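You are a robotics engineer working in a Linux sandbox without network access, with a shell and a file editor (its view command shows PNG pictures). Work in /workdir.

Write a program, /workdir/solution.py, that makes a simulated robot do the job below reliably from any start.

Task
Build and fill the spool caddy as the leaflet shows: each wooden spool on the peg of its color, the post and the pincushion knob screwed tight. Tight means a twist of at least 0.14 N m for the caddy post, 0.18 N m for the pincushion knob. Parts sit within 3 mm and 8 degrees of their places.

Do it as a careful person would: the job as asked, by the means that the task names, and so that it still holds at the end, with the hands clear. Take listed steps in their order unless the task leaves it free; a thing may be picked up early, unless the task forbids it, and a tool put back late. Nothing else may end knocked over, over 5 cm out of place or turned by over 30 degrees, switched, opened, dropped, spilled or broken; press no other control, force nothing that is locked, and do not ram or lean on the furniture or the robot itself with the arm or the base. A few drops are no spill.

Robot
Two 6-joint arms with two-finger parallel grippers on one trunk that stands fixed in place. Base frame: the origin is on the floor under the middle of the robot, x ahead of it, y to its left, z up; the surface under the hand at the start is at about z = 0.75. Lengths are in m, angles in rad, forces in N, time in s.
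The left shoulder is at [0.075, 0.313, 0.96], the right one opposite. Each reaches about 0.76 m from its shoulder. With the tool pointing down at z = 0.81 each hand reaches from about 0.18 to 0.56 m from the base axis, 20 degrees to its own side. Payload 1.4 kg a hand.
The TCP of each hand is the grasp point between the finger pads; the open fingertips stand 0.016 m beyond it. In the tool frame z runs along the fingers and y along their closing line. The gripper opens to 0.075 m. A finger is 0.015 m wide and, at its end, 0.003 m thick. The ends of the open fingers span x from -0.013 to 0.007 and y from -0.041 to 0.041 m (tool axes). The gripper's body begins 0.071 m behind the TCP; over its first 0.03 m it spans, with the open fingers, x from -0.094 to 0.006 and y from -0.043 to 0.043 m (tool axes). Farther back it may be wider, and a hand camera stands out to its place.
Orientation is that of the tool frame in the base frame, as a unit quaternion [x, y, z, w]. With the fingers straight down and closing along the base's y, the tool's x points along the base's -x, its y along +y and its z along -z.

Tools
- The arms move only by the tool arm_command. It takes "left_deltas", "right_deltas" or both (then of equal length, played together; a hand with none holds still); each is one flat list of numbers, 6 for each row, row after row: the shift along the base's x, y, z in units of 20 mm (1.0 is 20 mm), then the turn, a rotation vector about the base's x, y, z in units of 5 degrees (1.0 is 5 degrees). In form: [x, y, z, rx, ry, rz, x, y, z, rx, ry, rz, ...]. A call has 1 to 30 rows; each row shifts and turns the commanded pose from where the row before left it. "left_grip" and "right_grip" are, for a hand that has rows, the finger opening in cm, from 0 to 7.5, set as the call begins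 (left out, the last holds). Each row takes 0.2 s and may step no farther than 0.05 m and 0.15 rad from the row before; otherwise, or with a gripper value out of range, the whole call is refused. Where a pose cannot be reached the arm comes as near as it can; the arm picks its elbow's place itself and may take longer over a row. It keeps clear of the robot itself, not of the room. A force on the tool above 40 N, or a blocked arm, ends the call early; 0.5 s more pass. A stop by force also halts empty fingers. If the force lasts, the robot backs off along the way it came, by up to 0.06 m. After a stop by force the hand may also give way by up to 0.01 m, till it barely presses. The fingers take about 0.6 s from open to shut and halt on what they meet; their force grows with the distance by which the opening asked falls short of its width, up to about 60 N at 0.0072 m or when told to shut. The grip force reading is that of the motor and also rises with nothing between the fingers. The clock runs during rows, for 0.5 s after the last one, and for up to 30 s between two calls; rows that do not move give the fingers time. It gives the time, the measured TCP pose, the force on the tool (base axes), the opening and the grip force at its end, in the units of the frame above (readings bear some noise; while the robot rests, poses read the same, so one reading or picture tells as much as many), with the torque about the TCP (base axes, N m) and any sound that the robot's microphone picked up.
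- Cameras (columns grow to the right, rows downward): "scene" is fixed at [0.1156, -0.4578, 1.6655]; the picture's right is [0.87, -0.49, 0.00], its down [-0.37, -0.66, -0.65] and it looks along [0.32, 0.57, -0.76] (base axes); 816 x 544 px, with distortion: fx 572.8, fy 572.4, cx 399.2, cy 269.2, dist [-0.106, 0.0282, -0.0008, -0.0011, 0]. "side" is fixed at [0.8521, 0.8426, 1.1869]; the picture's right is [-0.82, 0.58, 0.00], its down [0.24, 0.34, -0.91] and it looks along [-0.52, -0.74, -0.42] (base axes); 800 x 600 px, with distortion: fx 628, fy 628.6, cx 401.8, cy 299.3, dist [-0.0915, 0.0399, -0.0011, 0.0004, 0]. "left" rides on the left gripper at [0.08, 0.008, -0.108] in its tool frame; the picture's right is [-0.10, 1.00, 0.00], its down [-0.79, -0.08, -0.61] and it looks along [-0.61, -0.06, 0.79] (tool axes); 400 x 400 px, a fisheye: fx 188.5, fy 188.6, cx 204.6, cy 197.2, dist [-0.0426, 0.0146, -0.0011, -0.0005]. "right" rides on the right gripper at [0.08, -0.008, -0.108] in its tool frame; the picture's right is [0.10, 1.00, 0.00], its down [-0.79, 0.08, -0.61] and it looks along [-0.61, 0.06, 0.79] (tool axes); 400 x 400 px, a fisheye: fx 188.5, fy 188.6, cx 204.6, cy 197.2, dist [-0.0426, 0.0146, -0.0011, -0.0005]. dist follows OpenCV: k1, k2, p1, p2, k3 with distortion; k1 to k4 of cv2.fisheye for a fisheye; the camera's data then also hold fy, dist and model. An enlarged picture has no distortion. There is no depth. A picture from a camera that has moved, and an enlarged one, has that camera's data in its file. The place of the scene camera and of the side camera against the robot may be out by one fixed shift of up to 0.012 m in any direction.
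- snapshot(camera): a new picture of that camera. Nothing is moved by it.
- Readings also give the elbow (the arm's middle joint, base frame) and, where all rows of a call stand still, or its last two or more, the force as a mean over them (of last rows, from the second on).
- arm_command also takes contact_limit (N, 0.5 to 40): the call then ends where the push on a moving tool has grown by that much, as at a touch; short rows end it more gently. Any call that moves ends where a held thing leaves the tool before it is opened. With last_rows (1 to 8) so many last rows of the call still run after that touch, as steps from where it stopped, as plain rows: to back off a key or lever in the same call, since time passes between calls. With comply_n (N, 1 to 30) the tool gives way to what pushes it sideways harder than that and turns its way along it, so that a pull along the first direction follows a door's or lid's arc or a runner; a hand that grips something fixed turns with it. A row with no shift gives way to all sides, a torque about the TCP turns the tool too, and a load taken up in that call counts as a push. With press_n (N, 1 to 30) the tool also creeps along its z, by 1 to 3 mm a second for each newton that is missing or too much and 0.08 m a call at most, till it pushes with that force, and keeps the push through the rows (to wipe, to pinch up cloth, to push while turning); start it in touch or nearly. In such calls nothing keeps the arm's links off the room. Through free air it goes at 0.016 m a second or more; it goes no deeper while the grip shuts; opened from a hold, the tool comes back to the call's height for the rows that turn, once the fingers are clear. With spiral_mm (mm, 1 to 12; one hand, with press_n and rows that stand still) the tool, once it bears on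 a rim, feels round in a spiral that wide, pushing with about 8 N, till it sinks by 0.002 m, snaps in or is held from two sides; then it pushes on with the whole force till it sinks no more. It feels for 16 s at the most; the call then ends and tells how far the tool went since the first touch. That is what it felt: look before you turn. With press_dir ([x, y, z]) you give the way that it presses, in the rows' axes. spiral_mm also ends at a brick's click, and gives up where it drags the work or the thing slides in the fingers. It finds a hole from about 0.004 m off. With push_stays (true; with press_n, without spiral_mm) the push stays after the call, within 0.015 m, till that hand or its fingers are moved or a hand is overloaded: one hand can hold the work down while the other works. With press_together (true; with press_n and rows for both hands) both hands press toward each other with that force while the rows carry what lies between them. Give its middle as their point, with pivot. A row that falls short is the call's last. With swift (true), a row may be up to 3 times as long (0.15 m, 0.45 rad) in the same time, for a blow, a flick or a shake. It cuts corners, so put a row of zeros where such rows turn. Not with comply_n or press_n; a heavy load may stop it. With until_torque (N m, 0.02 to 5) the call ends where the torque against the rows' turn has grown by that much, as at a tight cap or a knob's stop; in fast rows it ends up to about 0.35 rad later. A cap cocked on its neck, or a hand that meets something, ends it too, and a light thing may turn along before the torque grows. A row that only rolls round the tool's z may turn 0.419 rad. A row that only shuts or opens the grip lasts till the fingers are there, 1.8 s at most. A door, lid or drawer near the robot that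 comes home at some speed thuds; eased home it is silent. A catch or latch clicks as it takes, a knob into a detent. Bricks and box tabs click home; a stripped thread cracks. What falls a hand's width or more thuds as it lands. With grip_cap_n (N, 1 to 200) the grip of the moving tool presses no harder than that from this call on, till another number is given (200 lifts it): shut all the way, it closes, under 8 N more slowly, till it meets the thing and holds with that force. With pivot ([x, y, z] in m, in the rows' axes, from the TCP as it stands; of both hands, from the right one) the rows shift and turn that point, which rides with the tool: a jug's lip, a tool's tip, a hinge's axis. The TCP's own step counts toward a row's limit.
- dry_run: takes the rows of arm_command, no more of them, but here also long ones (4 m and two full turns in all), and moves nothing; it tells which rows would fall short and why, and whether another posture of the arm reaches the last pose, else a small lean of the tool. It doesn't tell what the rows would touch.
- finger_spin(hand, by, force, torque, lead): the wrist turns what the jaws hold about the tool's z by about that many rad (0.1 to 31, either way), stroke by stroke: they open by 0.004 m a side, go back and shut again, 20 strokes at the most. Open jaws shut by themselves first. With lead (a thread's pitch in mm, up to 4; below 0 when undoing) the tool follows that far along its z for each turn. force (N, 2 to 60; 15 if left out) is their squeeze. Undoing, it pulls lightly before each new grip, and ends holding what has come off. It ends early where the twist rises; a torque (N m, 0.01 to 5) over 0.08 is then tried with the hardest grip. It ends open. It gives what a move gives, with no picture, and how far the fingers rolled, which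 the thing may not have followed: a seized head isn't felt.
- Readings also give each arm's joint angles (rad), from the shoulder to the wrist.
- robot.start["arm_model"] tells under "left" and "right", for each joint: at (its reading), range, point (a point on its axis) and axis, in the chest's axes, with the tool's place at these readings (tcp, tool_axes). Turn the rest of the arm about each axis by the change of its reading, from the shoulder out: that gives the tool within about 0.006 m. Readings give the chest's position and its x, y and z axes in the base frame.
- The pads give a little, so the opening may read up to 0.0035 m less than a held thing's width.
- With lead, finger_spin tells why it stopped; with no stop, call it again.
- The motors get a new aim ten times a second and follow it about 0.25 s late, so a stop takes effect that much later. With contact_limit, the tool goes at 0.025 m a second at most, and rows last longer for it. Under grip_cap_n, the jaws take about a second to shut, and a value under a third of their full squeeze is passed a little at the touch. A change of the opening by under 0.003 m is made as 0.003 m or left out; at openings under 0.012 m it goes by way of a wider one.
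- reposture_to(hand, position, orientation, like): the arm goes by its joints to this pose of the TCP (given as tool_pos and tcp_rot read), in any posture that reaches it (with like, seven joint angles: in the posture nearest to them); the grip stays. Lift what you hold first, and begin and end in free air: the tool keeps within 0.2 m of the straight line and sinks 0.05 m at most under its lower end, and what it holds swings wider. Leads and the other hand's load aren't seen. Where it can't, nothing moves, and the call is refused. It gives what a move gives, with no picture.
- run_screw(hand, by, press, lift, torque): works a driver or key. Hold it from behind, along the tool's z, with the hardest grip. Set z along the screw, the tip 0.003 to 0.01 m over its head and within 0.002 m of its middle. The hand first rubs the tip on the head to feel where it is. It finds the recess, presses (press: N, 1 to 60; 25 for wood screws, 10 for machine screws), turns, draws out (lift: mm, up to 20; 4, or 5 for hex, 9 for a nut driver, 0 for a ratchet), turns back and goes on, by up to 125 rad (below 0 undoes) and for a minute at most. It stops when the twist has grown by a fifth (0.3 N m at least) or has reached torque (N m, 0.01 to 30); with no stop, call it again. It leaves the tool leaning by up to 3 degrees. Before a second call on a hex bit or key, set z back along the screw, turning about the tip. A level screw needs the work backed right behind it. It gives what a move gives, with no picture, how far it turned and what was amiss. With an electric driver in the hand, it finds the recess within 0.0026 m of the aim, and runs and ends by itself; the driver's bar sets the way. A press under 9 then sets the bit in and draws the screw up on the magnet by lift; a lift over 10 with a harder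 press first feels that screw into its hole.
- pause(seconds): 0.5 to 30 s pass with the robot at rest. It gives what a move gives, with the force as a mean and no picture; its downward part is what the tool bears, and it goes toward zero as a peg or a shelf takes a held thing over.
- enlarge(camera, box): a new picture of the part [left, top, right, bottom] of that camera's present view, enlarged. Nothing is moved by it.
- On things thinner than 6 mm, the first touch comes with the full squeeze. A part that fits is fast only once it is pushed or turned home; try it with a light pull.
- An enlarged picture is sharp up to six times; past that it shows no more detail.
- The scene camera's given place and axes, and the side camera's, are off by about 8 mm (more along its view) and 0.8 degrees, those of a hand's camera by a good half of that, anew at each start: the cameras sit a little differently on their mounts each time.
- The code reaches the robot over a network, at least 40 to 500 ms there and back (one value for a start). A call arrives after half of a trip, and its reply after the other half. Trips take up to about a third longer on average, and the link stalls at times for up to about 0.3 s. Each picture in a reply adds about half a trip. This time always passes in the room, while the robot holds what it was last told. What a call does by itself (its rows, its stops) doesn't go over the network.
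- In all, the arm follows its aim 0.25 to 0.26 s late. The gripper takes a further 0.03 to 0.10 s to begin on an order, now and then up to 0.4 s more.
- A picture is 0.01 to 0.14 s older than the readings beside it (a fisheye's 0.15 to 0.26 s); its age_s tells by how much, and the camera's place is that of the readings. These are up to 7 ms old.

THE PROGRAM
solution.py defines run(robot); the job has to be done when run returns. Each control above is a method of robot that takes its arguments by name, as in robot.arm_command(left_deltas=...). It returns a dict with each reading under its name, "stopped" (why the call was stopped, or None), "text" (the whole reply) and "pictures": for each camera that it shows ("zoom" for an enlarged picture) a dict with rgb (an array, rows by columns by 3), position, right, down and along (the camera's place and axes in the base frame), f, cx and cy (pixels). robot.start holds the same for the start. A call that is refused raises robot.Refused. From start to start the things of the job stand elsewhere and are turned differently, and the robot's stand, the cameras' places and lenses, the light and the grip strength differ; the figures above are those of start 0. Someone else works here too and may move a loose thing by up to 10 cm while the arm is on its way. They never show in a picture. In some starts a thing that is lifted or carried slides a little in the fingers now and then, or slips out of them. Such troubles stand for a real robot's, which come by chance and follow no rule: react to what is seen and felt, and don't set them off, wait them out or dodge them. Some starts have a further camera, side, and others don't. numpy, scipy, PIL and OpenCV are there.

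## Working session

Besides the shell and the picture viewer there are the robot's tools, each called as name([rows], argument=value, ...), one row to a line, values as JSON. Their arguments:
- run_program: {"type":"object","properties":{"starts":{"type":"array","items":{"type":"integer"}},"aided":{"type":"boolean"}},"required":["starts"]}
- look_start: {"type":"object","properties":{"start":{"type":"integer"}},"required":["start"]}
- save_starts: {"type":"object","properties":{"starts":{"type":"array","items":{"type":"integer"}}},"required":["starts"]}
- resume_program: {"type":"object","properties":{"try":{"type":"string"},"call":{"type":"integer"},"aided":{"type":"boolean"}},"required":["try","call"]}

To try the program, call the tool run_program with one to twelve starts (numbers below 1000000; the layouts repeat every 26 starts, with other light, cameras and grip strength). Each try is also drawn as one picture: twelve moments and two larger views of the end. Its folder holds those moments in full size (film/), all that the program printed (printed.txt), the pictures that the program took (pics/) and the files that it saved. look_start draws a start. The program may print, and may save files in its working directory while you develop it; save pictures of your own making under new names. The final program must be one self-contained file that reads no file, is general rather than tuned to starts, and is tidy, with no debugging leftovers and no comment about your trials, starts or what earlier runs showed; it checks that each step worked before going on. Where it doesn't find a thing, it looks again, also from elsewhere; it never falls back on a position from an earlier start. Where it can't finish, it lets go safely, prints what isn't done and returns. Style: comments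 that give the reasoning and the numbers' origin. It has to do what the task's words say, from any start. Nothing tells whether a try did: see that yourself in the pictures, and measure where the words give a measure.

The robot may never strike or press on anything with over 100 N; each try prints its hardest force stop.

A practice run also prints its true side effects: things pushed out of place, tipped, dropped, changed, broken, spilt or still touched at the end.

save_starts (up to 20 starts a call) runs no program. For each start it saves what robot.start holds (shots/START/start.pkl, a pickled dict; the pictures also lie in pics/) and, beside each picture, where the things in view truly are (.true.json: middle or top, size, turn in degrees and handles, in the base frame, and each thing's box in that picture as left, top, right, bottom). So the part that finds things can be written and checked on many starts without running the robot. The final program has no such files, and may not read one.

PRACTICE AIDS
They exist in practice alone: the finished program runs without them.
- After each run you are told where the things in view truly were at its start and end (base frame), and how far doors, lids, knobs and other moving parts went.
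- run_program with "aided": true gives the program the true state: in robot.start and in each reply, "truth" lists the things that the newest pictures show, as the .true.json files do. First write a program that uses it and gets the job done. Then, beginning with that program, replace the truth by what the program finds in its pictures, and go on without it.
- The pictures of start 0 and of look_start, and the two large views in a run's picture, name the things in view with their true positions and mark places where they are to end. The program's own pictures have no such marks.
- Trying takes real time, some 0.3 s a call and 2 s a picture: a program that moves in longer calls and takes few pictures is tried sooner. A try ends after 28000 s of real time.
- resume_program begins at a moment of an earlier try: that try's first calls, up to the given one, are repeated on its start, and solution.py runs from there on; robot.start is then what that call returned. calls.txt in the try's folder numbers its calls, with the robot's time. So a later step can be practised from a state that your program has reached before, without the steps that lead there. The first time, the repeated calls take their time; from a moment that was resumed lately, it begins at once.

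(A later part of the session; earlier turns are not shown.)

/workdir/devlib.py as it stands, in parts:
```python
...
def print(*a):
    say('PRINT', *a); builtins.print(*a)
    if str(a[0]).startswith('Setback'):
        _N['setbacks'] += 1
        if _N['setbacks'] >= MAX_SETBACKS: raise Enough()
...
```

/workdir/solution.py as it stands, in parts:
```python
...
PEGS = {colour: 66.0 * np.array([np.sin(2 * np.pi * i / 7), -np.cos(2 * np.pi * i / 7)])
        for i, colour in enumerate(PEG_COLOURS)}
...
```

View /tmp/endA.png

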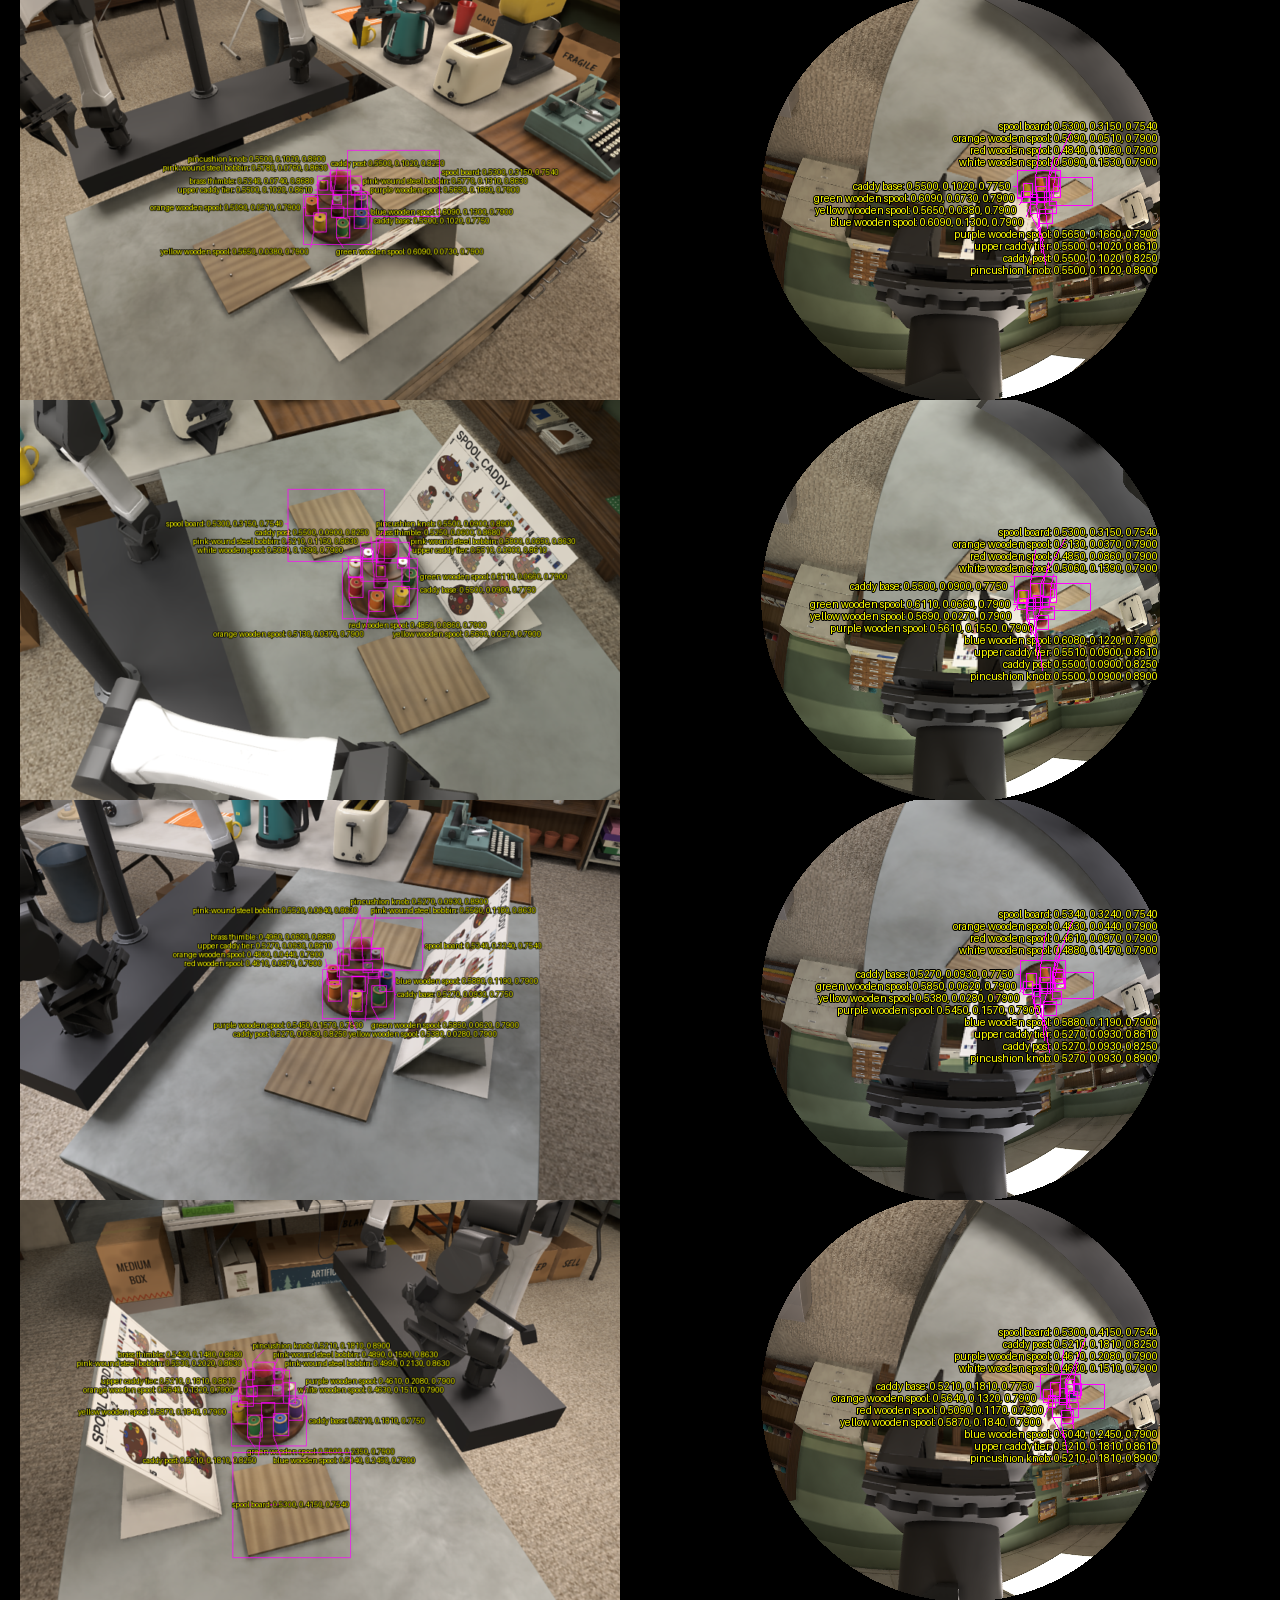

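View /tmp/endB.png

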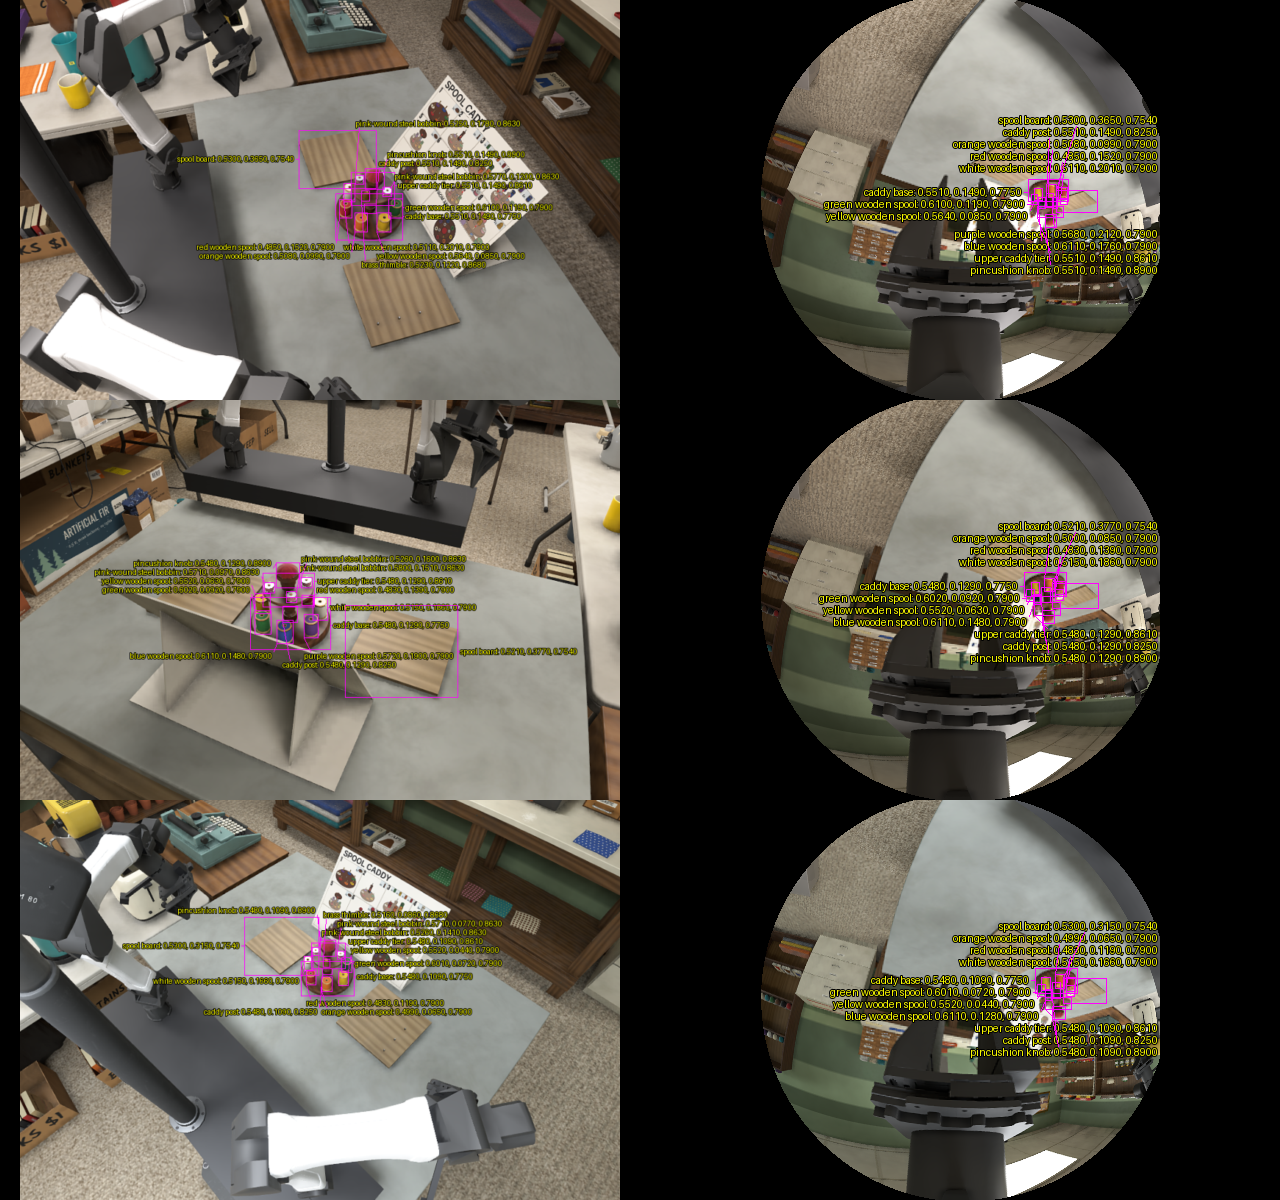

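```bash
cd /workdir && cat > /tmp/chk.py <<'E'
import numpy as np, sys
sys.path.insert(0,'/workdir')
import solution as S
# base | green white red purple yellow blue orange | tier | legible bobbins and thimble (mm, from the end views' labels)
D={418:'550 102|609 73 509 153 484 103 565 166 565 38 609 130 509 51|550 102|524 74 578 76 577 131',
419:'550 90|611 66 506 139 485 86 561 155 569 27 608 122 513 37|551 90|521 115 580 65 525 60',
420:'523 26|580 -6 484 78 457 29 540 89 534 -39 583 51 479 -24|523 26|494 -1 549 -2 551 52',
421:'553 84|613 56 511 136 487 84 567 149 569 21 612 113 513 32|553 85|526 56 525 112 581 58',
422:'527 93|585 62 488 147 461 97 545 157 538 28 588 119 483 44|527 93|496 69 552 64 556 118',
423:'521 181|560 235 463 151 509 117 461 208 587 184 504 245 564 132|521 181|543 148 489 159 499 213 553 202',
424:'551 149|610 119 511 201 485 152 568 212 564 85 611 176 508 99|551 149|523 122 525 178 577 120',
425:'548 129|602 92 515 186 483 139 572 190 552 63 611 148 500 85|548 129|526 160 580 151 571 97',
426:'548 109|601 72 515 166 483 119 nan nan 552 44 611 128 499 65|548 109|516 86 571 77 526 141'}
P=np.array([S.PEGS[c] for c in 'green white red purple yellow blue orange'.split()]); Q=np.array(S.PINS)
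R=lambda a:np.array([[np.cos(a),-np.sin(a)],[np.sin(a),np.cos(a)]])
A=np.radians(np.arange(0,360,.1))
for k,v in D.items():
    b,s,t,p=[np.array(x.split(),float) for x in v.split('|')]; s=s.reshape(-1,2); p=p.reshape(-1,2)
    e=min(np.nanmax(np.linalg.norm(s-b-P@R(a).T,axis=1)) for a in A)
    f=min(np.linalg.norm((p-t)[:,None]-Q@R(a).T,axis=2).min(1).max() for a in A)
    print(k,'spools %.1f  tier %.1f  pins %.1f'%(e,np.linalg.norm(t-b),f))
E
python3 /tmp/chk.py; grep -n -i -B3 -A6 "left the tool\|thud" runs/046_start421/calls.txt | cut -c1-220 | head -60; grep -c -i thud runs/046_start*/calls.txt; head -5 runs/046_start421/calls.txt
```

```text
418 spools 0.8  tier 0.0  pins 0.8
419 spools 1.4  tier 1.0  pins 0.7
420 spools 1.4  tier 0.0  pins 0.8
421 spools 1.1  tier 1.0  pins 0.6
422 spools 0.7  tier 0.0  pins 1.2
423 spools 1.0  tier 0.0  pins 0.7
424 spools 1.0  tier 0.0  pins 0.7
425 spools 0.9  tier 0.0  pins 1.0
426 spools 1.4  tier 0.0  pins 0.5
runs/046_start417/calls.txt:0
runs/046_start418/calls.txt:0
runs/046_start419/calls.txt:0
runs/046_start420/calls.txt:0
runs/046_start421/calls.txt:0
runs/046_start422/calls.txt:0
runs/046_start423/calls.txt:0
runs/046_start424/calls.txt:0
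runs/046_start425/calls.txt:0
runs/046_start426/calls.txt:0
1 0.9 s reposture_to
2 1.8 s reposture_to
3 4.8 s arm_command
4 7.8 s arm_command
5 8.0 s enlarge
```

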